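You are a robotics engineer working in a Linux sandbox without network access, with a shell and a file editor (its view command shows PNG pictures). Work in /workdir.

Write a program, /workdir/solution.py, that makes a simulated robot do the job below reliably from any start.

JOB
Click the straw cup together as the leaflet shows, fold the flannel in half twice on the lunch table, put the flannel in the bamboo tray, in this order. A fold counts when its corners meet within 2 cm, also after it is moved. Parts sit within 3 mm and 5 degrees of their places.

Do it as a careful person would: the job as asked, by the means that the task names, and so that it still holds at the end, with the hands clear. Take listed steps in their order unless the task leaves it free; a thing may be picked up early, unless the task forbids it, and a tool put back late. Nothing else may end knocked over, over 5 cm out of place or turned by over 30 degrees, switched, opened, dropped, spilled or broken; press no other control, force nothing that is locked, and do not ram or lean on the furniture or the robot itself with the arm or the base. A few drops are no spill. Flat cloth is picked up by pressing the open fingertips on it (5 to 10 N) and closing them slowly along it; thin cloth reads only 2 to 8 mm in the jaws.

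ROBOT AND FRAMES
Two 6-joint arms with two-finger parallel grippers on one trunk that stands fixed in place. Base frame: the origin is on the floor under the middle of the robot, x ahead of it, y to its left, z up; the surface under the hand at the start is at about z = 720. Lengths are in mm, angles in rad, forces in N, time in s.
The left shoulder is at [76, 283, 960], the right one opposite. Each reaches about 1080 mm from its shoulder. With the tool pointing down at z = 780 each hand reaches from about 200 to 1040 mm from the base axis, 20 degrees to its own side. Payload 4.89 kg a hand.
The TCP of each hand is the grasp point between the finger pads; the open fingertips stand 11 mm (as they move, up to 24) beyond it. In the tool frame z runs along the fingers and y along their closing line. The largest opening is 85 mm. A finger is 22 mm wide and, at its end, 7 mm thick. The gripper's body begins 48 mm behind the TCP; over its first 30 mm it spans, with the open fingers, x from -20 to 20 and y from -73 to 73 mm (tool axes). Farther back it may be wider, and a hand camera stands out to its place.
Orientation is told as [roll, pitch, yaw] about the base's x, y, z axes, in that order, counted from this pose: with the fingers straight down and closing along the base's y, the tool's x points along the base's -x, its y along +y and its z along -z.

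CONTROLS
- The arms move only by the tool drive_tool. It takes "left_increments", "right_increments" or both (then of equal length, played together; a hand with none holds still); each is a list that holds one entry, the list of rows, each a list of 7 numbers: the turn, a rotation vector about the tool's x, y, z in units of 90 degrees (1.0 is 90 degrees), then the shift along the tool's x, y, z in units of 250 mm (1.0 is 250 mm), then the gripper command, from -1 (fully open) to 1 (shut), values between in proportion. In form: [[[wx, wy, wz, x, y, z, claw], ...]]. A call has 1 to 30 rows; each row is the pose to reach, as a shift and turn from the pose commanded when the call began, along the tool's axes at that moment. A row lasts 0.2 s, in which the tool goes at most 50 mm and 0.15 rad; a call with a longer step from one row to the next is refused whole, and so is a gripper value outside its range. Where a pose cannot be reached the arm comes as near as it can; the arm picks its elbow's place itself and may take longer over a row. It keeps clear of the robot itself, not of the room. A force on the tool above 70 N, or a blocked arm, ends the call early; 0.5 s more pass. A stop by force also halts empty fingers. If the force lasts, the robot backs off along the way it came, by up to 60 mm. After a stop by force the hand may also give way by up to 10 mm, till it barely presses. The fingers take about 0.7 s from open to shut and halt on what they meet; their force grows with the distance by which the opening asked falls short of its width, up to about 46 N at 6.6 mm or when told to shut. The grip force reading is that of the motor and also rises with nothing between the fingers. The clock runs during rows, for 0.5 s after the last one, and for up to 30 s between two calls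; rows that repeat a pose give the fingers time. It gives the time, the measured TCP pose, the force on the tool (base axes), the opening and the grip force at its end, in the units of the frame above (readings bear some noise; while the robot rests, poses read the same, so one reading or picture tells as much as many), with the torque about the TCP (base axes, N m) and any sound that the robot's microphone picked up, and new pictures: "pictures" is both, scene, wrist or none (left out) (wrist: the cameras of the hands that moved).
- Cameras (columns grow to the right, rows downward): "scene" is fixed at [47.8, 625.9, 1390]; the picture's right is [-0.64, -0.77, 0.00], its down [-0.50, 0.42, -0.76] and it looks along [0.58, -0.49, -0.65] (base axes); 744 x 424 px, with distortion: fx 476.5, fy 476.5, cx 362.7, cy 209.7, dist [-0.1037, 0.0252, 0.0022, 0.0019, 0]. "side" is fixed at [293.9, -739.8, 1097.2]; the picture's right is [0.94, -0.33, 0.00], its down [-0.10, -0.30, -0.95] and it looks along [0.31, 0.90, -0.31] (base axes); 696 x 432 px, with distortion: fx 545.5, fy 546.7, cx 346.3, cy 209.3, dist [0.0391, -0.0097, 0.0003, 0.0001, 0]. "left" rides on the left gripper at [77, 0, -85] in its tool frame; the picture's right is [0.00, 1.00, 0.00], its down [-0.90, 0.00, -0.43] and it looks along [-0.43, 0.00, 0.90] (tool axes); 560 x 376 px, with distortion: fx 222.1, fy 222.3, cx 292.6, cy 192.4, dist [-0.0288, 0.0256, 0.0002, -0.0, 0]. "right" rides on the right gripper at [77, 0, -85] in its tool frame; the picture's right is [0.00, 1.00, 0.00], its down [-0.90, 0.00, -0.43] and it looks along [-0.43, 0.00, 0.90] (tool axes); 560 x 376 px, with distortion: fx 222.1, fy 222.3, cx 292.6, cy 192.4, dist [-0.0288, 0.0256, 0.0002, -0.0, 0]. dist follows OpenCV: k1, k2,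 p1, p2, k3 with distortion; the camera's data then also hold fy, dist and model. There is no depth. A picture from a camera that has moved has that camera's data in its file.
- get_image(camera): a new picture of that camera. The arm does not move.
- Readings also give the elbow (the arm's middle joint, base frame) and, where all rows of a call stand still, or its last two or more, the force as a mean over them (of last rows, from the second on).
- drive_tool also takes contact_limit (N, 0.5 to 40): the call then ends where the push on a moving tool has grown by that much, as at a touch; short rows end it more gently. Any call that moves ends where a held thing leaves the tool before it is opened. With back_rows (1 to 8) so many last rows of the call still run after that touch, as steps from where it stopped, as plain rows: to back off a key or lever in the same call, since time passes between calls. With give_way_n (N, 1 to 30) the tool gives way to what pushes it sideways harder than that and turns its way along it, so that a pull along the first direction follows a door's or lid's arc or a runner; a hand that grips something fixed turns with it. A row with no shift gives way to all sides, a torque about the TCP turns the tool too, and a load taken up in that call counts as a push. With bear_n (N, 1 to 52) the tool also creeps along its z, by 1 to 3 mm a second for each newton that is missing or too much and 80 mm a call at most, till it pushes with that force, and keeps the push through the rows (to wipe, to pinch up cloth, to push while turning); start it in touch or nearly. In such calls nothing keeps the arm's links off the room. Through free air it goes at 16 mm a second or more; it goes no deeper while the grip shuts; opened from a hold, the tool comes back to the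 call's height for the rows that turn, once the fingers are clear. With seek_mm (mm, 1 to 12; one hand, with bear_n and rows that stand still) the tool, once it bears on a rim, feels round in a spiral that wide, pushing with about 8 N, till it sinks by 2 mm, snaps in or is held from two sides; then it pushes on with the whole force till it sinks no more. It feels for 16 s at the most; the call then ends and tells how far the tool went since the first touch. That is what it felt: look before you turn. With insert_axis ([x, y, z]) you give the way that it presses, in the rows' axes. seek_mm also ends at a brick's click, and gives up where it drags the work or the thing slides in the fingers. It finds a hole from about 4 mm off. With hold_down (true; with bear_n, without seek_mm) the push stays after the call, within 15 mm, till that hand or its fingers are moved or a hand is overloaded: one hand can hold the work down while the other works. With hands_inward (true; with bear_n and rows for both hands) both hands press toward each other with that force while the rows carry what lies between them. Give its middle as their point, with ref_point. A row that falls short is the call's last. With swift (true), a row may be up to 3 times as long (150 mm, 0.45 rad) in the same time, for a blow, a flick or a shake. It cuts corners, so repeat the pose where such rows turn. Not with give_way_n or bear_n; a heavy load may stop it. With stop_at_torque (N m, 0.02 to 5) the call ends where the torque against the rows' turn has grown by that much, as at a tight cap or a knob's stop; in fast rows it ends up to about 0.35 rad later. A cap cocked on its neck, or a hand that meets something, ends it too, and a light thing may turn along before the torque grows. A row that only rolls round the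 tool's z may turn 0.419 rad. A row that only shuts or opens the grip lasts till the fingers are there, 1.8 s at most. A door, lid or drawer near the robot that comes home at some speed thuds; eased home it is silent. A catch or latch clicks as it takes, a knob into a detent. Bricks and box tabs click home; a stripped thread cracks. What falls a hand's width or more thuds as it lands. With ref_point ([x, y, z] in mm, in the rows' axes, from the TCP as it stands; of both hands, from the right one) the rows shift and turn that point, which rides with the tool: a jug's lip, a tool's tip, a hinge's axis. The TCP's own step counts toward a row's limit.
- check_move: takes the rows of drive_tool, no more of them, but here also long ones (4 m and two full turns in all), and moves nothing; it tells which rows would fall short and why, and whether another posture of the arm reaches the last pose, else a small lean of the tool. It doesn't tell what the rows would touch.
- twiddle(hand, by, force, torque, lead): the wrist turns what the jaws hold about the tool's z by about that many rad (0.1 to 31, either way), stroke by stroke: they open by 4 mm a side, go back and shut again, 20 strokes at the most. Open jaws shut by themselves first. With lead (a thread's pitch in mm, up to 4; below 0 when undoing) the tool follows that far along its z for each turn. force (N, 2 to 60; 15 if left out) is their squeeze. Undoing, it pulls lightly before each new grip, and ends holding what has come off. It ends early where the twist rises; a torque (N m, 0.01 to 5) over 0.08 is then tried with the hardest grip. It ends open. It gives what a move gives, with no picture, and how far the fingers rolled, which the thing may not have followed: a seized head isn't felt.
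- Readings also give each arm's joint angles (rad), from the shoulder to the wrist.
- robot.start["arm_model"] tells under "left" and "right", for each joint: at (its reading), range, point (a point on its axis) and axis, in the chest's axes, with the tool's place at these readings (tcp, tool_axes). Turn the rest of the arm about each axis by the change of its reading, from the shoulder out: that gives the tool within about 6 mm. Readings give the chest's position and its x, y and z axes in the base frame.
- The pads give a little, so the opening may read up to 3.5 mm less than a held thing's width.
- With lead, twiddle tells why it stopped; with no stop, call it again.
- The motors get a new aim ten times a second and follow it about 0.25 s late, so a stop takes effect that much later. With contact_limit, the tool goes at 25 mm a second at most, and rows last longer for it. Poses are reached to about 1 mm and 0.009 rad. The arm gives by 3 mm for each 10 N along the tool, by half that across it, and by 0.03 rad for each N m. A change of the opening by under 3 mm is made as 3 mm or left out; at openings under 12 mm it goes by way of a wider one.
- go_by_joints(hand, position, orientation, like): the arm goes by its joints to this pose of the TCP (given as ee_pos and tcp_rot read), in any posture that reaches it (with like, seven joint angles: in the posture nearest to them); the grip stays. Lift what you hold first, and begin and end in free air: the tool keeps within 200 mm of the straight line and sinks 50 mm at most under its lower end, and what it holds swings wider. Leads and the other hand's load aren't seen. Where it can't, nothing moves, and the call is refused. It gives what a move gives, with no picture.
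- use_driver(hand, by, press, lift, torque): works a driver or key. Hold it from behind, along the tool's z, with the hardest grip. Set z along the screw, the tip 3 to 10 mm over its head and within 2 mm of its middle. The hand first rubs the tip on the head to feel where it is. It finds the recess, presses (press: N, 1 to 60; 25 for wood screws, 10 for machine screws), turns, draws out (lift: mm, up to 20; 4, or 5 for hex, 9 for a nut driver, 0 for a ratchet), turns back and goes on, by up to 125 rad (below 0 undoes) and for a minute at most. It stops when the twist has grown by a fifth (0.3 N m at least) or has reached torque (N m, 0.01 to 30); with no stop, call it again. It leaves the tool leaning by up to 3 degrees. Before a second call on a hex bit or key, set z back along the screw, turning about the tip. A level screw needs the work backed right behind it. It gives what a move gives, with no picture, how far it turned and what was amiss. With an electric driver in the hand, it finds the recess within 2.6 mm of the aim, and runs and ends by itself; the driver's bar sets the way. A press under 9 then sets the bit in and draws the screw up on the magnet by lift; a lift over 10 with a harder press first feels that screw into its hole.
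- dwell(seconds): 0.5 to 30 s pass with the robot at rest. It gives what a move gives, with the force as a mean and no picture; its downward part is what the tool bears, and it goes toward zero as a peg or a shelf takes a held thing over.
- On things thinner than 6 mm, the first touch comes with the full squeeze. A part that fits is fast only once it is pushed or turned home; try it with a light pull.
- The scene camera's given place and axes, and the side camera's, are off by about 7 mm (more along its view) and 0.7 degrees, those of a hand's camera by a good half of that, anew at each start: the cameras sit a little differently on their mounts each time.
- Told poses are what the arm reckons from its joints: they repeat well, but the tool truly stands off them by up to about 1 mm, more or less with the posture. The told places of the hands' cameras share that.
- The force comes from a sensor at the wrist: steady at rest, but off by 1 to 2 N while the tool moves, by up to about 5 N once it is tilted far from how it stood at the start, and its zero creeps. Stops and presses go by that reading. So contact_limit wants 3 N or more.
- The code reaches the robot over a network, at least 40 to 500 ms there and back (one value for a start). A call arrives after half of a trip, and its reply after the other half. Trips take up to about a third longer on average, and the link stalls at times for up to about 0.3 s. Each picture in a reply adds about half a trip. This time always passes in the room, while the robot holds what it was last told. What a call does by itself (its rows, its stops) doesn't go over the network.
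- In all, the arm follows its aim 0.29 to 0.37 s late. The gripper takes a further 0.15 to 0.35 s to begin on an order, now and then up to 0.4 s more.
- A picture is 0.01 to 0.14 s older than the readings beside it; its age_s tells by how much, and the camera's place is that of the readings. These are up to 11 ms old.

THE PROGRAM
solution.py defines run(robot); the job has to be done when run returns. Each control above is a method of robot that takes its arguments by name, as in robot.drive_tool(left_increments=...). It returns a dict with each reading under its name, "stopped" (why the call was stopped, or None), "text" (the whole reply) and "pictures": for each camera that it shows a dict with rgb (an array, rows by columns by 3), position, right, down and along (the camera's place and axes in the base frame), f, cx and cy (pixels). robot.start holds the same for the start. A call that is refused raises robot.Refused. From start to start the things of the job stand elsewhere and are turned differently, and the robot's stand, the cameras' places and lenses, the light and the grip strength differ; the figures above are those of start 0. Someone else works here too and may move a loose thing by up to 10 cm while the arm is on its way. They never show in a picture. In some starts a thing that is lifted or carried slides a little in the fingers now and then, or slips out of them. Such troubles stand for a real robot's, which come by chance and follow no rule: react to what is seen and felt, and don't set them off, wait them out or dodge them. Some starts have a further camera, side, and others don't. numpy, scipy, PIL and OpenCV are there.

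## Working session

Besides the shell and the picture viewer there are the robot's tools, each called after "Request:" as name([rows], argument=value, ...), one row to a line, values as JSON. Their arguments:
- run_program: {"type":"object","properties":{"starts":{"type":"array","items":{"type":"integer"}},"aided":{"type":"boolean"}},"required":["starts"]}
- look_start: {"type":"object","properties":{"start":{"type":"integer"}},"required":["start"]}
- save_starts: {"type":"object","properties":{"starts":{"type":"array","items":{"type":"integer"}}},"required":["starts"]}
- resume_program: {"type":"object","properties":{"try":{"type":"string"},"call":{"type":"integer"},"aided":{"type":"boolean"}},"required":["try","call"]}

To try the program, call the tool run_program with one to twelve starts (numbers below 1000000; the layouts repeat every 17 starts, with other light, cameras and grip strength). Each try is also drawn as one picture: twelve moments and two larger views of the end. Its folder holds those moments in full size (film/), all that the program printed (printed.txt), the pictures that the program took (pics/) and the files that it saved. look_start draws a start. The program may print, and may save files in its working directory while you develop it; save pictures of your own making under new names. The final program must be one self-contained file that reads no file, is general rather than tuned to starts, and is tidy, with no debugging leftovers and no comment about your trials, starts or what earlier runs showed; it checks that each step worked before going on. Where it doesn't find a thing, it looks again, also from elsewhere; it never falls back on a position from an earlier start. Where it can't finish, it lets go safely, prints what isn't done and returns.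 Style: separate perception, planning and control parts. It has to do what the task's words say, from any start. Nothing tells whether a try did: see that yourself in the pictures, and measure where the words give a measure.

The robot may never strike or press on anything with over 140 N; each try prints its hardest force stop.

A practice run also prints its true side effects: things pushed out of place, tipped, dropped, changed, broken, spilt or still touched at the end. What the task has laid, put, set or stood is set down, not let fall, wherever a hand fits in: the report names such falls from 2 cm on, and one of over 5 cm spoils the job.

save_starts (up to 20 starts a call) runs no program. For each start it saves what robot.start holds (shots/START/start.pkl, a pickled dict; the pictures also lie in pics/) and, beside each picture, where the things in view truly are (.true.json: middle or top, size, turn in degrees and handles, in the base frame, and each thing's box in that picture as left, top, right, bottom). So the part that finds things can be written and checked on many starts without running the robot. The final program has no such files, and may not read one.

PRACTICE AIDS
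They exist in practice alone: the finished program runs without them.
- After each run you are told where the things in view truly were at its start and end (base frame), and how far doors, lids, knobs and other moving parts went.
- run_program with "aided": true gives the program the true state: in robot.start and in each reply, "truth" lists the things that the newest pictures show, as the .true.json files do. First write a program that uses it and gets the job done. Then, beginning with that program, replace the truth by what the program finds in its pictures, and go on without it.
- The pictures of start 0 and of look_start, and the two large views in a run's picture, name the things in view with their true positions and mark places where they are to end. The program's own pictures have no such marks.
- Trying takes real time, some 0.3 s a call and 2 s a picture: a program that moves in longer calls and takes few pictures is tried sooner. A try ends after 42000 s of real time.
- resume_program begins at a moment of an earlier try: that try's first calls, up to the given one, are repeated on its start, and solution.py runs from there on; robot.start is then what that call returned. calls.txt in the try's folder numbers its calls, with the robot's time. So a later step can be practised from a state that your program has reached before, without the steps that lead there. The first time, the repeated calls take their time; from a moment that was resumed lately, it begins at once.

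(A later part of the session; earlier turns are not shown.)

```bash
cd /workdir && wc -l src/*.py && cat src/a_head.py src/b_view.py
```

```text
  206 src/a_head.py
   98 src/b_view.py
  267 src/c_parts.py
  147 src/d_table.py
  201 src/e_plan.py
  133 src/f_clothplan.py
  196 src/g_control.py
  353 src/h_cup.py
  187 src/i_flannel.py
   23 src/j_run.py
 1811 total
"""Assemble the straw cup, fold the flannel twice and put it in the bamboo tray.

Lengths are in mm and angles in degrees. x and y are those of the robot's base;
z is the height above the table top.
"""
from collections import namedtuple
from dataclasses import dataclass
from functools import partial
from itertools import combinations, product

import cv2
import numpy as np
from scipy.ndimage import map_coordinates
from scipy.optimize import least_squares
from scipy.spatial.transform import Rotation

# ---------------------------------------------------------------------------
# What is known of the robot and the things
# ---------------------------------------------------------------------------

TABLE_HEIGHT = 720.0
WIDE_OPEN = 85.0
CAMERA_PLACE = np.array([77.0, 0.0, -85.0])     # in the tool frame
GIVE = .3                                       # mm for each N along the tool
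TRAVEL_LEVEL = 215.0
BOARD_SIDES, BOARD_THICKNESS = (165.0, 230.0), 8.0
HANDLE_REACH, HANDLE_TOP = 70.0, 72.0
STAND_TOP = 45.0
TRAY_SIDE, TRAY_RIM = 204.0, 18.0
CLOTH_SIDE = 292.0
SECOND_FOLD_OVERSHOOT = 5.0
HANGING_LEAN = {'left': 80.0, 'right': 60.0}
CLICK_FORCE, SEATING_FORCE, SIDEWAYS_FORCE = 52.0, 22.0, 14.0

X, Y, Z = np.eye(3)


@dataclass(frozen=True)
class Kind:
    """A round part of the cup."""
    name: str
    section: tuple      # closed outline (radius, height), outer wall first
    creases: tuple      # corners of the section that show as edges from above
    colours: tuple      # ranges: least and most hue, least and most saturation
    seat: float         # height of its foot in the finished cup
    entry: float        # height of its foot where it starts to engage
    grip_at: float      # height of the fingertips above its foot
    grip_width: float
    opening: float      # jaws before the grip
    hidden: float = 0   # height below which something else usually covers it
    clicks: bool = False
    pale: bool = False  # its upright walls take on the table's colour

    @property
    def height(self):
        return max(h for _, h in self.section)

    @property
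    def radius(self):
        return max(r for r, _ in self.section)


HOLDER = Kind('holder', ((0, 0), (34, 0), (34, 46), (30.5, 46), (30.5, 8), (0, 8)), (2, 3),
              ((150, 186, .2, 1),), seat=0, entry=0, grip_at=27, grip_width=57, opening=85, hidden=14)
LINER = Kind('liner', ((0, 0), (30, 0), (30, 90), (27.5, 90), (27.5, 3), (0, 3)), (2, 3),
             ((0, 360, 0, .2),), seat=8, entry=46, grip_at=66, grip_width=60, opening=82, hidden=56, pale=True)
BAND = Kind('band', ((30.5, 0), (33.5, 0), (33.5, 14), (30.5, 14)), (),
            ((250, 320, .16, 1),), seat=46, entry=98, grip_at=3, grip_width=67, opening=85)
LID = Kind('lid', ((4.5, 0), (33, 0), (33, 14), (11, 14), (11, 28), (4.5, 28)), (5,),
           ((45, 66, .45, 1), (41, 66, .6, 1), (38, 66, .78, 1)),
           seat=89, entry=98, grip_at=15.5, grip_width=22, opening=48, clicks=True)
STRAW = Kind('straw', ((0, 0), (4, 0), (4, 100), (8, 100), (8, 114), (4, 114), (4, 124), (0, 124)), (),
             ((188, 225, .2, 1),), seat=17, entry=117, grip_at=101, grip_width=16, opening=38, hidden=42, pale=True)
MOUTHPIECE = Kind('mouthpiece', ((0, 0), (7.4, 0), (7.4, 16), (4.5, 30), (0, 30)), (),
                  ((322, 368, .2, 1),), seat=131, entry=141, grip_at=2.5, grip_width=15, opening=38, clicks=True)
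COVER = Kind('cover', ((0, 0), (14.5, 0), (14.5, 65), (12, 68), (0, 68)), (),
             ((68, 125, .25, 1),), seat=101, entry=117, grip_at=40, grip_width=29, opening=52, clicks=True)
PARTS = (LINER, BAND, LID, STRAW, MOUTHPIECE, COVER)    # in the leaflet's order


class Trouble(Exception):
    """A step cannot be finished."""


# ---------------------------------------------------------------------------
# Geometry
# ---------------------------------------------------------------------------

def unit(v):
    v = np.asarray(v, float)
    return v / np.maximum(np.linalg.norm(v, axis=-1, keepdims=True), 1e-9)


def distance(a, b):
    """Distance as seen from above."""
    return float(np.hypot(a[0] - b[0], a[1] - b[1]))


def at(point, z):
    return np.array([point[0], point[1], z], float)


def heading(v):
    return float(np.degrees(np.arctan2(v[1], v[0])))


def towards(angle):
    return np.array([np.cos(np.radians(angle)), np.sin(np.radians(angle)), 0.0])


def wrap(angle, period=360):
    return (angle + period / 2) % period - period / 2


def turn(axis, angle):
    return Rotation.from_rotvec(unit(axis) * np.radians(angle)).as_matrix()


def angle_between(a, b):
    return float(np.degrees(np.arccos(np.clip(unit(a) @ unit(b), -1, 1))))


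def frame_on(axis):
    """Axes (as columns) whose third is the given one."""
    first = unit(np.cross(Y if abs(axis[1]) < .9 else X, axis))
    return np.column_stack([first, np.cross(axis, first), axis])


def pointing_down(yaw):
    """Tool axes with the fingers down; the camera is on the side of -towards(yaw)."""
    return turn(Z, yaw) @ np.diag([-1.0, 1.0, -1.0])


def leaned(axes, side, angle):
    """The tool axes with the wrist leaned toward a side."""
    return turn(np.cross(Z, side), angle) @ axes


def finger_reach(gap):
    """How far the fingertips stand beyond the TCP at this opening."""
    return 24 - 57.15 * (1 - np.sqrt(1 - (gap / 114.3 - .103) ** 2))


def hand_boxes(gap):
    """Boxes (low corner, high corner) in the tool frame that cover camera, body, knuckles and fingers."""
    half, tip = gap / 2, finger_reach(gap)
    boxes = [((35, -28, -125), (105, 28, -72)),
             ((-40, -64, -170), (40, 64, -78)),
             ((-20, -half - 31, -78), (20, half + 31, -48))]
    for low, high, width, start, end in ((0, 9, 11, tip - 22, tip), (0, 15, 12, tip - 40, tip - 22),
                                         (0, 31, 20, -48, tip - 40)):
        boxes += [((-width, half + low, start), (width, half + high, end)),
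                  ((-width, -half - high, start), (width, -half - low, end))]
    return np.array(boxes, float)


def box_corners(boxes):
    return boxes[:, :1] + np.array(list(product((0, 1), repeat=3))) * (boxes[:, 1:] - boxes[:, :1])


@dataclass(frozen=True)
class Body:
    """A part at a place: the middle of its foot and the direction of its axis."""
    kind: Kind
    foot: np.ndarray
    axis: np.ndarray

    def point(self, height):
        return self.foot + self.axis * height

    @property
    def middle(self):
        return self.point(self.kind.height / 2)

    @property
    def tilt(self):
        return angle_between(self.axis, Z)

    @property
    def lying(self):
        return self.tilt > 40

    @property
    def lowest_seen(self):
        """Its height from which on nothing is likely to cover it."""
        return 0 if self.lying else self.kind.hidden

    def surface(self, spacing=5.0, lowest=0.0):
        """Points spread over its walls."""
        rings, section = [], np.array(self.kind.section, float)
        for a, b in zip(section, np.roll(section, -1, 0)):
            count = int(np.ceil(np.linalg.norm(b - a) / spacing))
            for r, h in a + np.outer((np.arange(count) + .5) / count, b - a):
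                if h >= lowest:
                    t = np.linspace(0, 2 * np.pi, max(6, int(2 * np.pi * r / spacing)), endpoint=False)
                    rings.append(np.column_stack([r * np.cos(t), r * np.sin(t), np.full(len(t), h)]))
        return self.foot + np.vstack(rings) @ frame_on(self.axis).T

    def carried(self, origin, axes):
        """The body, given in a frame, in the coordinates that the frame is given in."""
        return Body(self.kind, origin + axes @ self.foot, axes @ self.axis)

    def seen_from(self, origin, axes):
        return Body(self.kind, (self.foot - origin) @ axes, self.axis @ axes)


# ---------------------------------------------------------------------------
# Perception: pictures
# ---------------------------------------------------------------------------

class Camera:
    """What has been learnt about a hand camera."""

    def __init__(self):
        self.mount = np.zeros(6)    # shift (mm) and turn (rad) from the told place, in its own axes
        self.gains = None           # colour balance that gives the table a set tone


class View:
    """A hand camera's picture without lens distortion, with the hand's pose at that time."""

    def __init__(self, shot, camera, table_height, tcp, tool_axes, gap):
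        self.camera, self.tcp, self.tool_axes, self.gap = camera, tcp, tool_axes, gap
        self.told_eye = np.array(shot['position'], float) - table_height * Z
        u, _, vt = np.linalg.svd(np.column_stack([shot['right'], shot['down'], shot['along']]))
        self.told_axes = u @ vt
        self.focal = np.array([shot['f'], shot.get('fy', shot['f'])], float)
        self.centre = np.array([shot['cx'], shot['cy']], float)
        raw = np.asarray(shot['rgb'])[..., :3].astype(np.float32)
        self.size = np.array(raw.shape[1::-1])
        matrix = np.array([[self.focal[0], 0, self.centre[0]], [0, self.focal[1], self.centre[1]], [0, 0, 1]])
        maps = cv2.initUndistortRectifyMap(matrix, np.array(shot.get('dist', np.zeros(5)), float), None,
                                           matrix, tuple(int(n) for n in self.size), cv2.CV_32FC1)
        raw = cv2.remap(raw, *maps, cv2.INTER_CUBIC, borderMode=cv2.BORDER_REPLICATE).clip(0, 255)
        inside = np.all([(m >= 1) & (m <= n - 2) for m, n in zip(maps, self.size)], 0)
        self.clear = inside & ~self._hand_mask()
        if camera.gains is None:
            camera.gains = table_balance(raw[self.clear])
        self.burnt = raw.max(2) > 250
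        self.rgb = raw * camera.gains
        self.rgb /= np.percentile(self.rgb[self.clear].max(1), 75)
        hsv = cv2.cvtColor(cv2.GaussianBlur(self.rgb, (0, 0), .6), cv2.COLOR_RGB2HSV)
        self.hue, self.saturation, self.value = cv2.split(hsv)
        self._masks = {}

    def pose(self, mount=None):
        mount = self.camera.mount if mount is None else mount
        return (self.told_eye + self.told_axes @ mount[:3],
                self.told_axes @ Rotation.from_rotvec(mount[3:]).as_matrix())

    @property
    def eye(self):
        return self.pose()[0]

    def project(self, points, mount=None):
        eye, axes = self.pose(mount)
        local = (np.asarray(points, float) - eye) @ axes
        return local[..., :2] / np.maximum(local[..., 2:], 1) * self.focal + self.centre

    def on_level(self, pixels, z):
        """Where the rays of these pixels meet the level z."""
        eye, axes = self.pose()
        flat = (np.asarray(pixels, float) - self.centre) / self.focal
        rays = np.concatenate([flat, np.ones_like(flat[..., :1])], -1) @ axes.T
        return eye + rays * (z - eye[2]) / np.minimum(rays[..., 2:], -1e-3)

    def sample(self, image, pixels):
        return map_coordinates(image.astype(np.float32, copy=False), [pixels[..., 1], pixels[..., 0]], order=1)

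    def _hand_mask(self):
        mask = np.zeros(self.size[::-1], np.uint8)
        for corners in box_corners(hand_boxes(self.gap)[2:]):
            pixels = self.project(self.tcp + corners @ self.tool_axes.T)
            cv2.fillConvexPoly(mask, cv2.convexHull(pixels.clip(-3000, 3000).astype(np.int32)), 1)
        return cv2.dilate(mask, np.ones((9, 9), np.uint8)) > 0

    def behind_hand(self, points, margin=1.5):
        """Which points the fingers hide."""
        start = (points - self.tcp) @ self.tool_axes
        way = (self.eye - self.tcp) @ self.tool_axes - start
        way = np.where(np.abs(way) < 1e-6, 1e-6, way)
        boxes = hand_boxes(self.gap)[2:, :, None]
        a, b = (boxes[:, 0] - margin - start) / way, (boxes[:, 1] + margin - start) / way
        enter, leave = np.minimum(a, b).max(2), np.maximum(a, b).min(2)
        return ((enter < leave) & (leave > 0) & (enter < 1)).any(0)

    def mask(self, kind):
        """The pixels in a part's colour."""
        if kind.name not in self._masks:
            found = np.any([((self.hue - low) % 360 <= high - low) & (self.saturation >= pale) & (self.saturation <= full)
                            for low, high, pale, full in kind.colours], 0)
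            self._masks[kind.name] = (found & (self.value > .1)).astype(np.float32)
        return self._masks[kind.name]


def table_balance(pixels):
    """Channel gains from a picture that mostly shows the light wooden table."""
    brightness = pixels.sum(1)
    light = pixels[brightness > np.percentile(brightness, 45)]
    unburnt = light[light.max(1) < 250]
    tone = np.median(unburnt if len(unburnt) > 2000 else light, 0)
    return (np.array([1, .87, .64]) / tone).astype(np.float32)
```

```bash
cd /workdir && cat src/c_parts.py
```

```text
# ---------------------------------------------------------------------------
# Perception: the round parts
# ---------------------------------------------------------------------------

Outline = namedtuple('Outline', 'points pixels normals outer')


def meets_solid(kind, points, ways):
    """Which rays, given in the part's own frame, pass through its walls."""
    scale = 5
    solid = np.zeros((int(kind.height * scale) + 8, int(kind.radius * scale) + 8), np.uint8)
    cv2.fillPoly(solid, [np.round(np.array(kind.section) * scale + [0, 3]).astype(np.int32)], 1)
    solid = cv2.erode(solid, np.ones((5, 5), np.uint8))
    steps = np.arange(1, np.hypot(kind.height, 2 * kind.radius), 1.2)
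    along = points[:, None] + ways[:, None] * steps[:, None]
    row = np.clip(along[..., 2] * scale + 3.5, 0, solid.shape[0] - 1).astype(int)
    column = np.clip(np.hypot(along[..., 0], along[..., 1]) * scale + .5, 0, solid.shape[1] - 1).astype(int)
    return solid[row, column].any(1)


def outline(body, view, lowest=0.0):
    """The edges that a body shows in a view; outer marks those against the background."""
    axes = frame_on(body.axis)
    eye = (view.eye - body.foot) @ axes
    section = np.array(body.kind.section, float)
    sides = np.roll(section, -1, 0) - section
    faces = unit(sides[:, ::-1] * [1, -1])
    pieces = []
    for i, (r, h) in enumerate(section):
        if r > 0:
            t = np.linspace(0, 2 * np.pi, max(20, int(2.5 * r)), endpoint=False)
            out = np.column_stack([np.cos(t), np.sin(t), 0 * t])
            points = r * out + h * Z
            before, after = (f[0] * out + f[1] * Z for f in (faces[i - 1], faces[i]))
            a, b = (((eye - points) * n).sum(1) > 0 for n in (before, after))
            keep = (a != b) | (a & b & (i in body.kind.creases))
            pieces.append((points[keep], np.cross(Z, out)[keep], (before + after)[keep]))
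        if abs(faces[i, 0]) > .1 and r > 0:
            grazing = (r - faces[i, 1] * (eye[2] - h) / faces[i, 0]) / max(np.hypot(*eye[:2]), 1e-6)
            for sign in (1, -1) if abs(grazing) < 1 else ():
                out = towards(heading(eye) + sign * np.degrees(np.arccos(grazing)))
                count = int(np.ceil(np.linalg.norm(sides[i]) / 2.5))
                way = sides[i, 0] * out + sides[i, 1] * Z
                points = r * out + h * Z + np.outer((np.arange(count) + .5) / count, way)
                normal = faces[i, 0] * out + faces[i, 1] * Z
                pieces.append((points, np.tile(unit(way), (count, 1)), np.tile(normal, (count, 1))))
    points, tangents, normals = (np.vstack(p) for p in zip(*pieces))
    rays = unit(eye - points)
    keep = (points[:, 2] >= lowest) & ~meets_solid(body.kind, points, rays)
    outer = ~meets_solid(body.kind, points, -rays)
    points, tangents, normals = body.foot + points @ axes.T, tangents @ axes.T, normals @ axes.T
    pixels = view.project(points)
    across = unit(view.project(points + .1 * tangents) - pixels)[:, ::-1] * [1, -1]
    across *= np.sign((across * (view.project(points + .1 * normals) - pixels)).sum(1) + 1e-12)[:, None]
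    keep &= (pixels > 12).all(1) & (pixels < view.size - 12).all(1) & ~view.behind_hand(points)
    return Outline(points[keep], pixels[keep], across[keep], outer[keep])


def find_edges(body, view, reach, lowest):
    """For the body's outline: the model points, the edges found near them, their normals, weights.

    A wide reach looks for the border of the part's colour, a narrow one for the sharpest step.
    """
    line = outline(body, view, lowest)
    mask = view.mask(body.kind)
    offsets = np.arange(-reach - 1, reach + 1.01, .25 if reach < 3 else .5)
    across = line.pixels[:, None] + line.normals[:, None] * offsets[:, None]
    if reach >= 3 and body.kind is not LINER:
        profile = view.sample(cv2.GaussianBlur(mask, (0, 0), 1), across)
        step = (profile[:, :-4] - profile[:, 4:]) * line.outer[:, None]
        enough = .25
    else:
        along = line.normals[:, None, ::-1] * [.8, -.8]
        profile = np.stack([sum(view.sample(view.rgb[..., c], across + k * along) for k in (-1, 0, 1)) / 3
                            for c in range(3)], -1)
        step = np.linalg.norm(profile[:, 6:] - profile[:, :-6], axis=-1)
        offsets = offsets[1:-1]
        if not body.kind.pale:
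            inside = np.maximum(*(view.sample(mask, line.pixels - k * line.normals) for k in (1.5, 3)))
            outside = view.sample(mask, line.pixels + 3.5 * line.normals)
            step *= (~line.outer | (inside > .3) & (outside < .7))[:, None]
        enough = .07
    offsets = offsets[2:-2]
    best = np.argmax(step * np.exp(-.5 * (offsets / reach) ** 2), 1).clip(1, len(offsets) - 2)
    rows = np.arange(len(best))
    for _ in range(4):      # climb to the top of that peak
        best = (best + np.argmax([step[rows, best + k] for k in (-1, 0, 1)], 0) - 1).clip(1, len(offsets) - 2)
    left, top, right = (step[rows, best + k] for k in (-1, 0, 1))
    good = (top > enough) & (top >= left) & (top >= right)
    shift = offsets[best] + (offsets[1] - offsets[0]) * (left - right) / (2 * (left - 2 * top + right) - 1e-9)
    found = line.pixels + line.normals * shift[:, None]
    return line.points[good], found[good], line.normals[good], np.minimum(top[good] / (4 * enough), 1)


@dataclass
class Guess:
    """A body with the doubt about it: shifts (mm) and turns (degrees) about a pivot, along given axes."""
    body: Body
    shift: tuple
    turn: tuple = (0, 0, 0)
    axes: np.ndarray = None
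    pivot: float = None
    lowest: float = None

    def __post_init__(self):
        kind = self.body.kind
        self.axes = np.eye(3) if self.axes is None else self.axes
        self.pivot = kind.height / 2 if self.pivot is None else self.pivot
        self.lowest = self.body.lowest_seen if self.lowest is None else self.lowest
        self.doubt = np.r_[self.shift, np.radians(self.turn)]
        self.free = self.doubt > 0

    def varied(self, values):
        change = np.zeros(6)
        change[self.free] = values * self.doubt[self.free]
        axis = Rotation.from_rotvec(self.axes @ change[3:]).apply(self.body.axis)
        pivot = self.body.point(self.pivot) + self.axes @ change[:3]
        return Body(self.body.kind, pivot - axis * self.pivot, axis)


def moved_along(points, old, new):
    """Points on a body after it has moved from one place to another."""
    swing = Rotation.from_rotvec(np.cross(old.axis, new.axis)).as_matrix()
    return new.foot + (points - old.foot) @ swing.T


def fit(guesses, views, reaches=(8, 4, 2, 1.2), calibrate=False):
    """Move the guessed bodies onto their edges; with calibrate, the camera's mount is found too."""
    camera = views[0].camera
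    mount_doubt = np.r_[2.5, 2.5, 6, [.005] * 3]
    ends = np.cumsum([0] + [g.free.sum() for g in guesses])
    values = np.r_[np.zeros(ends[-1]), camera.mount / mount_doubt if calibrate else []]

    def bodies(v):
        return [g.varied(v[a:b]) for g, a, b in zip(guesses, ends, ends[1:])]

    for reach in reaches:
        before = bodies(values)
        edges = [[find_edges(b, view, reach, g.lowest) for view in views] for b, g in zip(before, guesses)]
        spread = max(.35, reach / 4)

        def errors(v):
            mount = v[ends[-1]:] * mount_doubt if calibrate else None
            out = [v]
            for old, new, found in zip(before, bodies(v), edges):
                for view, (points, pixels, normals, weights) in zip(views, found):
                    off = ((view.project(moved_along(points, old, new), mount) - pixels) * normals).sum(1) / spread
                    out.append(.5 * weights * np.sign(off) * np.sqrt(np.log1p(off ** 2)))
            return np.concatenate(out)

        values = least_squares(errors, values, method='lm', diff_step=None, max_nfev=12 * (len(values) + 1),
                               xtol=1e-3, ftol=1e-3).x
        if calibrate:
            camera.mount = values[ends[-1]:] * mount_doubt
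    return bodies(values)


def agreement(body, views, lowest=None):
    """Near 1 where the part's colour fills the body's outline and stops there, at sharp edges."""
    kind = body.kind
    lowest = body.lowest_seen if lowest is None else lowest
    points = body.surface(max(2.5, kind.radius / 6), lowest)
    if kind.pale and not body.lying:
        points = points[(points - body.foot) @ body.axis > kind.height - 25]
    total = weight = 0.0
    for view in views:
        pixels = view.project(points)
        others = np.max([view.mask(k) for k in (HOLDER,) + PARTS if k is not kind and k is not LINER], 0)
        in_sight = (pixels > 3).all(1) & (pixels < view.size - 3).all(1) & ~view.behind_hand(points)
        seen = in_sight & (view.sample(others, pixels) < .5)
        line = outline(body, view, lowest)
        if seen.mean() > .2 and line.outer.sum() > 5:
            around = line.pixels[line.outer] + 3.5 * line.normals[line.outer]
            score = view.sample(view.mask(kind), pixels[seen]).mean() - view.sample(view.mask(kind), around).mean()
            if kind is LINER:
                on_edges, found, normals, weights = find_edges(body, view, 1.2, lowest)
                close = np.abs(((view.project(on_edges) - found) * normals).sum(1)) < 1
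                score = min(score, (np.minimum(2 * weights, 1) * close).sum() / len(line.points))
            total, weight = total + seen.mean() * score, weight + seen.mean()
    return total / max(weight, .4 * len(views))


def colour_fill(body, views):
    """A quick measure of how well the part's colour marks a body's place."""
    kind = body.kind
    points = body.surface(max(4, kind.radius / 3), kind.height - 25 if kind.pale and not body.lying else body.lowest_seen)
    ring = np.vstack([points + (points - body.middle) * [s, s, 0] for s in (.7,)])
    return sum(view.sample(view.mask(kind), view.project(points)).mean()
               - .5 * view.sample(view.mask(kind), view.project(ring)).mean() for view in views)


def colour_patches(kind, view):
    """The middles of the largest patches in a part's colour."""
    mask = cv2.morphologyEx((view.mask(kind) * view.clear).astype(np.uint8), cv2.MORPH_CLOSE, np.ones((3, 3)))
    _, _, stats, centres = cv2.connectedComponentsWithStats(mask)
    areas = stats[1:, cv2.CC_STAT_AREA]
    return [centres[i + 1] for i in np.argsort(-areas)[:6] if areas[i] >= 12]


def standing_at(kind, view, pixel, level):
    heights = {(kind.hidden + kind.height) / 2, kind.height if kind is LINER else kind.height / 2}
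    return [Body(kind, view.on_level(pixel, level + height) - height * Z, Z) for height in heights]


def lying_at(kind, view, pixel, level):
    if kind in (HOLDER, BAND, LID):
        return []
    middle = view.on_level(pixel, level + kind.radius)
    return [Body(kind, middle - axis * kind.height / 2, axis) for axis in map(towards, range(0, 360, 15))]


def best_fit(guesses, views, count):
    """The agreement and the body for the best of the most promising guesses."""
    ranked = sorted(guesses, key=lambda guess: -colour_fill(guess.body, views))
    bodies = [(fit([guess], views)[0], guess.lowest) for guess in ranked[:count]]
    return max([(agreement(body, views, lowest), body) for body, lowest in bodies] + [(0.0, None)], key=lambda pair: pair[0])


def search(kind, views, allowed, last_seen=None):
    """The place, among those allowed, at which the loose part best explains all views; or None."""
    bodies = [body for view in views for pixel in colour_patches(kind, view) for place in (standing_at, lying_at)
              for body in place(kind, view, pixel, BOARD_THICKNESS / 2) if allowed(body.middle)]
    bodies += [last_seen] if last_seen else []
    score, best = best_fit([Guess(b, (15, 15, 4), (6, 6, 0)) for b in bodies if not b.lying], views, 3)
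    lying_score, lying = best_fit([Guess(b, (15, 15, 4), (8, 8, 20)) for b in bodies if b.lying], views, 3)
    if lying_score > .25:
        both_ways = [Body(kind, lying.middle + sign * lying.axis * (shift - kind.height / 2), sign * lying.axis)
                     for sign in (1, -1) for shift in (-.1 * kind.height, 0, .1 * kind.height)]
        lying_score, lying = best_fit([Guess(b, (15, 15, 4), (8, 8, 10)) for b in both_ways], views, 6)
    if lying_score > score + .03:
        score, best = lying_score, lying
    return best if score > .4 else None


def search_seated(kind, views, allowed):
    """Like search, for a part that is in its seat in the cup."""
    guesses = [Guess(body, (15, 15, 0)) for view in views for pixel in colour_patches(kind, view)
               for body in standing_at(kind, view, pixel, kind.seat) if allowed(body.middle)]
    score, best = best_fit(guesses, views, 4)
    return best if score > .4 else None


def settled(body, level=None):
    """A guess that takes a nearly upright part to stand on the table or the board; the straw may lean in its stand."""
    if level is None and body.tilt < 5:
        level = min((0.0, BOARD_THICKNESS), key=lambda z: abs(z - body.foot[2]))
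    if level is None or body.lying:
        return Guess(body, (10, 10, 3), (8, 8, 8))
    lean = 2 * (body.kind is STRAW)
    return Guess(Body(body.kind, at(body.point(body.kind.height * .7), level), Z), (10, 10, 0), (lean, lean, 0))


def handle_points(holder, angle):
    """Points along both handles, for handles that point at this angle."""
    loop = np.array([(38, 20), (48, 22), (58, 28), (65, 38), (66, 50), (63, 62), (56, 68), (48, 64), (42, 54), (38, 44)])
    return np.vstack([holder.foot + np.outer(loop[:, 0], sign * towards(angle)) + np.outer(loop[:, 1], Z)
                      for sign in (1, -1)])


def handle_heading(holder, views):
    angles = np.arange(-90, 90, 1.5)
    points = np.array([handle_points(holder, a) for a in angles])
    scores = sum(view.sample(cv2.GaussianBlur(view.mask(HOLDER), (0, 0), 2), view.project(points)).sum(1)
                 for view in views)
    return float(angles[np.argmax(scores)])
```

```bash
cd /workdir && cat src/d_table.py src/e_plan.py
```

```text
# ---------------------------------------------------------------------------
# Perception: table, board, tray and flannel
# ---------------------------------------------------------------------------

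Rectangle = namedtuple('Rectangle', 'centre heading corners')
Tip = namedtuple('Tip', 'place inward fault')


def seen_from_above(view, image, centre, size, step, angle=0):
    """The image laid out on the level of centre (rows along angle), where it is valid, and the places."""
    rows, columns = (np.arange(-s / 2, s / 2 + step / 2, step) for s in size)
    places = centre + rows[:, None, None] * towards(angle) + columns[None, :, None] * towards(angle + 90)
    pixels = view.project(places).astype(np.float32)
    laid_out = cv2.remap(image.astype(np.float32), pixels, None, cv2.INTER_LINEAR)
    valid = cv2.remap(view.clear.astype(np.float32), pixels, None, cv2.INTER_LINEAR) > .99
    return laid_out, valid, places


def find_table_edge(view):
    """x of the table's near edge, where the dark floor meets the light top; or None."""
    light, valid, places = seen_from_above(view, view.value, at((400, view.eye[1]), 0), (500, 500), 1)
    rows = np.flatnonzero(valid.mean(1) > .5)
    profile = np.array([np.median(light[r][valid[r]]) for r in rows])
    if len(rows) < 60:
        return None
    rise = np.convolve(profile, np.r_[np.ones(8), -np.ones(8)] / 8, 'valid')
    return float(places[rows[np.argmax(rise) + 8], 0, 0]) if rise.max() > .15 else None


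def find_rectangle(views, sides, near, spread):
    """The rectangle with these sides whose edges show best within spread of a place; or None."""
    step, best, best_score = 2.5, None, .42
    half = np.round(np.array(sides) / 2 / step).astype(int)
    size = [2 * spread + 1.2 * max(sides)] * 2
    for angle in np.arange(0, 90 if sides[0] == sides[1] else 180, 2.5):
        strength, seen = np.zeros(2, object), 0
        for view in views:
            tone, valid, places = seen_from_above(view, np.log(view.rgb.mean(2) + .05), near, size, step, angle)
            valid = cv2.erode(valid.astype(np.float32), np.ones((5, 5)))
            slopes = [np.abs(cv2.Sobel(tone, cv2.CV_32F, k, 1 - k)) / 8 for k in (0, 1)]
            for k in (0, 1):
                strength[k] = strength[k] + np.clip((slopes[k] - slopes[1 - k]) / .05, 0, 1) * valid
            seen = seen + valid
        scores = []
        for k in (0, 1):
            box = (int(1.7 * half[1 - k]) | 1, 3)[::1 - 2 * k]
            line = cv2.blur(strength[k], box) / np.maximum(cv2.blur(seen, box), .35)
            scores += [np.roll(line, s * half[k], k) for s in (1, -1)]
        score = np.sqrt(np.clip(scores, 0, 1)).mean(0) ** 2 * (np.linalg.norm(places - near, axis=-1) < spread)
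        if score.max() > best_score:
            centre = places.reshape(-1, 3)[np.argmax(score)]
            corners = [centre + a * sides[0] / 2 * towards(angle) + b * sides[1] / 2 * towards(angle + 90)
                       for a, b in ((1, 1), (-1, 1), (-1, -1), (1, -1))]
            best, best_score = Rectangle(centre, float(angle), np.array(corners)), score.max()
    return best


class Patch:
    """The flannel's outline as seen from above."""

    def __init__(self, border, whole):
        self.border, self.whole = border, whole
        flat = border[:, :2].astype(np.float32)
        moments = cv2.moments(flat)
        self.area = moments['m00']
        self.centre = np.array([moments['m10'] / self.area, moments['m01'] / self.area, 0])
        self.heading = wrap(cv2.minAreaRect(flat)[2], 90)

    def corners(self):
        """Near left, near right, far right and far left corner, from lines through its four sides."""
        tips = [self.border[np.argmax(self.border @ towards(self.heading + a))] for a in (135, -135, -45, 45)]
        lines = []
        for a, b in zip(tips, np.roll(tips, -1, 0)):
            length, way = distance(a, b), unit(b - a)
            along, off = (self.border - a) @ way, (self.border - a) @ np.cross(Z, way)
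            on_side = (along > .08 * length) & (along < .92 * length) & (np.abs(off) < 35)
            if on_side.sum() < 10:
                return np.array(tips)
            dx, dy, x, y = cv2.fitLine(self.border[on_side, :2].astype(np.float32), cv2.DIST_L1, 0, .01, .01).ravel()
            lines.append((dy, -dx, dx * y - dy * x))
        crossings = np.cross(np.roll(lines, 1, 0), lines)
        return crossings / (crossings[:, 2:] + 1e-12) * [1, 1, 0]

    def sides(self):
        """Lengths of the near, right, far and left side."""
        corners = self.corners()
        return np.linalg.norm(np.roll(corners, -1, 0) - corners, axis=1)

    def raggedness(self):
        """How far the outline strays from its four straight sides."""
        corners = self.corners()
        polygon = corners[:, :2].astype(np.float32)
        strays = [abs(cv2.pointPolygonTest(polygon, (float(x), float(y)), True)) for x, y, _ in self.border[::4]]
        return max(max(strays), max(np.linalg.norm(self.border - c, axis=1).min() for c in corners))

    def tips(self, arm_length=40):
        """Pointed places of the outline; a true corner has little fault: straight arms, nearly square."""
        count = len(self.border)
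        k = int(arm_length * count / np.linalg.norm(np.diff(self.border, axis=0), axis=1).sum())
        before, after = (unit(np.roll(self.border, shift, 0) - self.border) for shift in (k, -k))
        inward = unit(before + after)
        opening = np.degrees(np.arccos((before * after).sum(1).clip(-1, 1)))
        polygon, found = self.border[:, :2].astype(np.float32), []
        for i in np.argsort(opening)[:(opening < 135).sum()]:
            probe = self.border[i] + 8 * inward[i]
            if (cv2.pointPolygonTest(polygon, (float(probe[0]), float(probe[1])), False) > 0
                    and all(distance(self.border[i], t.place) > 45 for t in found)):
                bend = sum(np.std((self.border[(i + sign * np.arange(k)) % count] - self.border[i])
                                  @ np.cross(Z, way[i])) for sign, way in ((-1, before), (1, after)))
                found.append(Tip(self.border[i], inward[i], 8 * bend + max(0, abs(opening[i] - 82) - 15)))
        return found

    def hem_length(self, a, b):
        """The shorter way round the outline's hull between two places."""
        hull = cv2.convexHull(self.border[:, :2].astype(np.float32))[:, 0]
        walked = np.r_[0, np.cumsum(np.linalg.norm(np.roll(hull, -1, 0) - hull, axis=1))]
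        start, end = (walked[np.argmin(np.linalg.norm(hull - p[:2], axis=1))] for p in (a, b))
        return abs(wrap(end - start, walked[-1]))

    def corner_pairs(self):
        """Pairs of tips, those first that may be the two ends of one hem and lie on the far side."""
        def doubt(pair):
            surplus = self.hem_length(pair[0].place, pair[1].place) - CLOTH_SIDE
            return max(2 * surplus, -.25 * surplus) + sum(t.fault - .1 * t.place[0] for t in pair)

        return sorted((pair for pair in combinations(self.tips(), 2)
                       if distance(pair[0].place, pair[1].place) > 90), key=doubt)


def find_flannel(view, table_edge, level=3.0):
    """The largest patch in the flannel's colour on the table; or None."""
    smooth = cv2.GaussianBlur(view.rgb, (0, 0), .7)
    yellow = (1 - smooth[..., 2] / np.maximum(smooth[..., 1], .02)) * ((view.hue > 15) & (view.hue < 68))
    laid_out, valid, places = seen_from_above(view, yellow * (view.value > .25),
                                              at((table_edge + 225, view.eye[1]), level), (490, 1100), 1)
    core = cv2.erode(((laid_out > .44) & valid).astype(np.uint8), np.ones((15, 15))) > 0
    if core.sum() < 2500:
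        return None
    threshold = (np.median(laid_out[core]) + np.median(laid_out[valid & (laid_out < .4) & (laid_out > .05)])) / 2
    mask = cv2.morphologyEx(((laid_out > threshold) & valid).astype(np.uint8), cv2.MORPH_OPEN,
                            cv2.getStructuringElement(cv2.MORPH_ELLIPSE, (7, 7)))
    borders = cv2.findContours(mask, cv2.RETR_EXTERNAL, cv2.CHAIN_APPROX_NONE)[0]
    columns, rows = max(borders, key=cv2.contourArea)[:, 0].T
    at_limit = cv2.erode(valid.astype(np.uint8), np.ones((7, 7)))[rows, columns] == 0
    return Patch(places[rows, columns] * [1, 1, 0], whole=at_limit.sum() < 10)


# ---------------------------------------------------------------------------
# Planning: where things are, and how the hand gets at them
# ---------------------------------------------------------------------------

Way = namedtuple('Way', 'place axes opening', defaults=(None, None, None))


class Scene:
    """What is known of the table."""

    def __init__(self):
        self.edge = None        # x of the table's near edge
        self.board = None
        self.stand = None       # foot of the straw's stand
        self.handles = 0.0      # heading of the holder's handles
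        self.bodies = {}        # by kind, wherever they were last seen
        self.in_cup = []        # kinds that have been fitted

    def may_hold_a_part(self, place):
        return self.edge < place[0] < self.edge + 445 and abs(place[1]) < 850

    def inset(self, points):
        """How far these points lie inside the board's outline."""
        local = (np.atleast_2d(points) - self.board.centre) @ turn(Z, self.board.heading)
        return (np.array(BOARD_SIDES) / 2 - np.abs(local[:, :2])).min(1)

    def level(self, points):
        """Height of the table or the board under these points."""
        return BOARD_THICKNESS * (self.inset(points) > -3)

    def sure_level(self, body):
        """Height of what a part stands on, or None near the board's edge."""
        inset = self.inset(body.middle)[0]
        return BOARD_THICKNESS if inset > 18 else 0.0 if inset < -18 - body.kind.radius else None

    def move_board(self, board):
        if self.stand is not None:
            spin = turn(Z, wrap(board.heading - self.board.heading, 180))
            self.stand = at(board.centre + spin @ (self.stand - self.board.centre), 0)
        self.board = board

    def place_cup(self, place):
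        for kind in [HOLDER] + self.in_cup:
            self.bodies[kind] = Body(kind, at(place, kind.seat), Z)

    def board_edge(self):
        corners = self.board.corners
        return np.vstack([np.linspace(a, b, 70) for a, b in zip(corners, np.roll(corners, -1, 0))])

    def obstacles(self, *without):
        points = [body.surface() for kind, body in self.bodies.items() if kind not in without]
        if HOLDER in self.bodies and HOLDER not in without:
            points += [handle_points(self.bodies[HOLDER], self.handles + a) for a in (-7, 0, 7)]
        if self.stand is not None:
            points.append([self.stand + 10 * towards(a) + STAND_TOP * Z for a in range(0, 360, 30)])
        return np.vstack(points)

    @property
    def cup(self):
        return self.bodies[HOLDER].foot

    @property
    def cup_face(self):
        """The part by which the cup is best known from above."""
        return next((kind for kind in (LID, LINER) if kind in self.in_cup), HOLDER)

    @property
    def cup_top(self):
        return max([HANDLE_TOP] + [kind.seat + kind.height for kind in self.in_cup])

    @property
    def free_spot(self):
        """A place beside the board that is free once the holder has left it."""
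        return np.array([self.edge + 210, self.board.corners[:, 1].max() + 100, 0])

    @property
    def cloth_line(self):
        """y of the middle of the free strip between the board and the tray."""
        return self.board.corners[:, 1].max() + 185


def attitude(axes, azimuth):
    """Tool axes as a lean (rotation vector) and a yaw within half a turn of the azimuth."""
    lean = unit(np.cross(-Z, axes[:, 2])) * np.radians(angle_between(-Z, axes[:, 2]))
    upright = Rotation.from_rotvec(-lean).as_matrix() @ axes
    return lean, azimuth + wrap(heading(-upright[:, 0]) - azimuth)


def nearest_yaw(closing_line, wanted):
    """The yaw nearest to the wanted one at which the fingers close along a line."""
    return wanted + wrap(heading(closing_line) - 90 - wanted, 180)


def camera_above(place, height, yaw=0.0, lean=0.0):
    axes = leaned(pointing_down(yaw), towards(yaw), lean)
    return Way(at(place, height) - axes @ CAMERA_PLACE, axes)


def clearance(scene, obstacles, place, axes, gap):
    """Room around the hand; room above the table or the board counts fourfold."""
    boxes = hand_boxes(gap)
    local = (obstacles - place) @ axes
    local = local[((local > boxes[:, 0].min(0) - 15) & (local < boxes[:, 1].max(0) + 15)).all(1)]
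    outside = np.maximum(boxes[:, None, 0] - local, local - boxes[:, None, 1])
    around = np.linalg.norm(outside.clip(0), axis=2) + outside.max(2).clip(max=0)
    corners = place + box_corners(boxes).reshape(-1, 3) @ axes.T
    return min(around.min(initial=15), 4 * (corners[:, 2] - scene.level(corners)).min())


def passing_height(obstacles, start, end, below, radius=55):
    """Lowest level for the TCP between two places, for a hand or load that reaches so far below it."""
    way = at(end, 0) - at(start, 0)
    offsets = (obstacles - start) * [1, 1, 0]
    off = np.linalg.norm(offsets - np.outer((offsets @ way / max(way @ way, 1)).clip(0, 1), way), axis=1)
    needed = obstacles[:, 2] + np.select([off < radius + 10, off < 125], [below + 12, -35], -1e3)
    return max(needed.max(), below + 22)


def grasps_from_the_top(body):
    kind = body.kind
    swing = turn(np.cross(Z, body.axis), body.tilt)
    place = body.point(kind.grip_at + finger_reach(kind.grip_width) + (2 if kind is BAND and body.tilt > 5 else 0))
    return [Way(place, swing @ pointing_down(yaw), kind.opening) for yaw in range(-180, 180, 5)]


def grasps_from_the_side(scene, body):
    """Across a lying part, with the wrist leaned toward its top end."""
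    kind = body.kind
    spot, top_end = body.point(kind.grip_at + 10), heading(body.axis)
    grasps = []
    for lean, flip, skew, play in product((22, 32), (180, 0), (0, -10, 10), (18, 11)):
        axes = leaned(pointing_down(top_end + flip + skew), towards(top_end + skew), lean)
        lowest = scene.level(spot)[0] + 2 + 11 * np.sin(np.radians(lean))
        depth = min(10, spot[2] - lowest) / np.cos(np.radians(lean))
        grasps.append(Way(spot + axes[:, 2] * (depth - finger_reach(kind.grip_width)), axes, kind.grip_width + play))
    return grasps


def grasps_across(scene, body):
    """Straight down on a lying part, only to move it."""
    kind = body.kind
    width = 8 if kind is STRAW else kind.grip_width
    spots = [body.point(share * kind.height) for share in ((.2, .35, .5, .65) if kind is STRAW else (.5,))]
    return [Way(at(spot, max(scene.level(spot)[0] + 2, spot[2] - 10) + finger_reach(width)),
                pointing_down(heading(body.axis) + flip), width + play)
            for spot, flip, play in product(spots, (180, 0), (18, 11))]


def plan_grasp(scene, body, base, wanted_yaw):
    """The grasp with most room for the hand, on the way in too, that lies nearest to the wanted yaw."""
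    kind, azimuth = body.kind, heading(body.foot - base)
    obstacles = scene.obstacles(kind)
    if body.surface()[:, 2].min() < BOARD_THICKNESS / 2:
        obstacles = np.vstack([obstacles, scene.board_edge()])
    obstacles = obstacles[np.linalg.norm(obstacles - body.middle, axis=1) < 280]

    def room(grasp):
        return min(clearance(scene, obstacles, grasp.place - grasp.axes[:, 2] * back, grasp.axes, gap)
                   for back, gap in [(0, min(kind.grip_width, grasp.opening - 11))]
                   + [(back, grasp.opening) for back in (0, 25, 50, 100)])

    def merit(grasp):
        askew = abs(grasp.axes[:, 1] @ (towards(scene.handles) if kind is HOLDER else body.axis))
        return (min(room(grasp), 5 if body.lying else 12) - 15 * askew
                - .004 * abs(attitude(grasp.axes, azimuth)[1] - wanted_yaw))

    def best(grasps):
        return max((g for g in grasps if abs(attitude(g.axes, azimuth)[1] - azimuth) < 160), key=merit)

    if not body.lying:
        return best(g for g in grasps_from_the_top(body)
                    if kind is not HOLDER or abs(g.axes[:, 1] @ towards(scene.handles)) < .2)
    direct, across = best(grasps_from_the_side(scene, body)), best(grasps_across(scene, body))
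    return across if room(direct) < min(1, room(across) - 2) else direct


def fitting_attitudes(scene, held, base):
    """Tool axes that hold the part upright over the cup, the best first."""
    cup, kind = scene.cup, held.kind
    azimuth, obstacles = heading(cup - base), scene.obstacles(kind)
    axis = pointing_down(0) @ held.axis
    upright = turn(np.cross(axis, Z), angle_between(axis, Z)) @ pointing_down(0)

    def merit(axes):
        place = at(cup, kind.seat) - axes @ held.foot
        room = min(clearance(scene, obstacles, place, axes, gap) for gap in (kind.grip_width, kind.opening))
        wrist_inward = -axes[:, 2] @ towards(azimuth + 180)
        return min(room, 12) - 6 * abs(wrist_inward) - .02 * abs(attitude(axes, azimuth)[1] - azimuth)

    options = [turn(Z, yaw) @ upright for yaw in range(0, 360, 15)]
    return sorted((a for a in options if abs(attitude(a, azimuth)[1] - azimuth) < 150), key=merit, reverse=True)


def assembly_spot(scene):
    """A free place near the table's edge, to the right of the board, where the cup is out of the way."""
    obstacles = scene.obstacles(HOLDER)
    right_end = scene.board.corners[:, 1].min()
    spots = [np.array([scene.edge + ahead, right_end - aside, 0]) for ahead in (100, 85) for aside in (60, 90, 120, 30)]
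    return max(spots, key=lambda spot: min(np.linalg.norm((obstacles - spot)[:, :2], axis=1).min(), 105))
```

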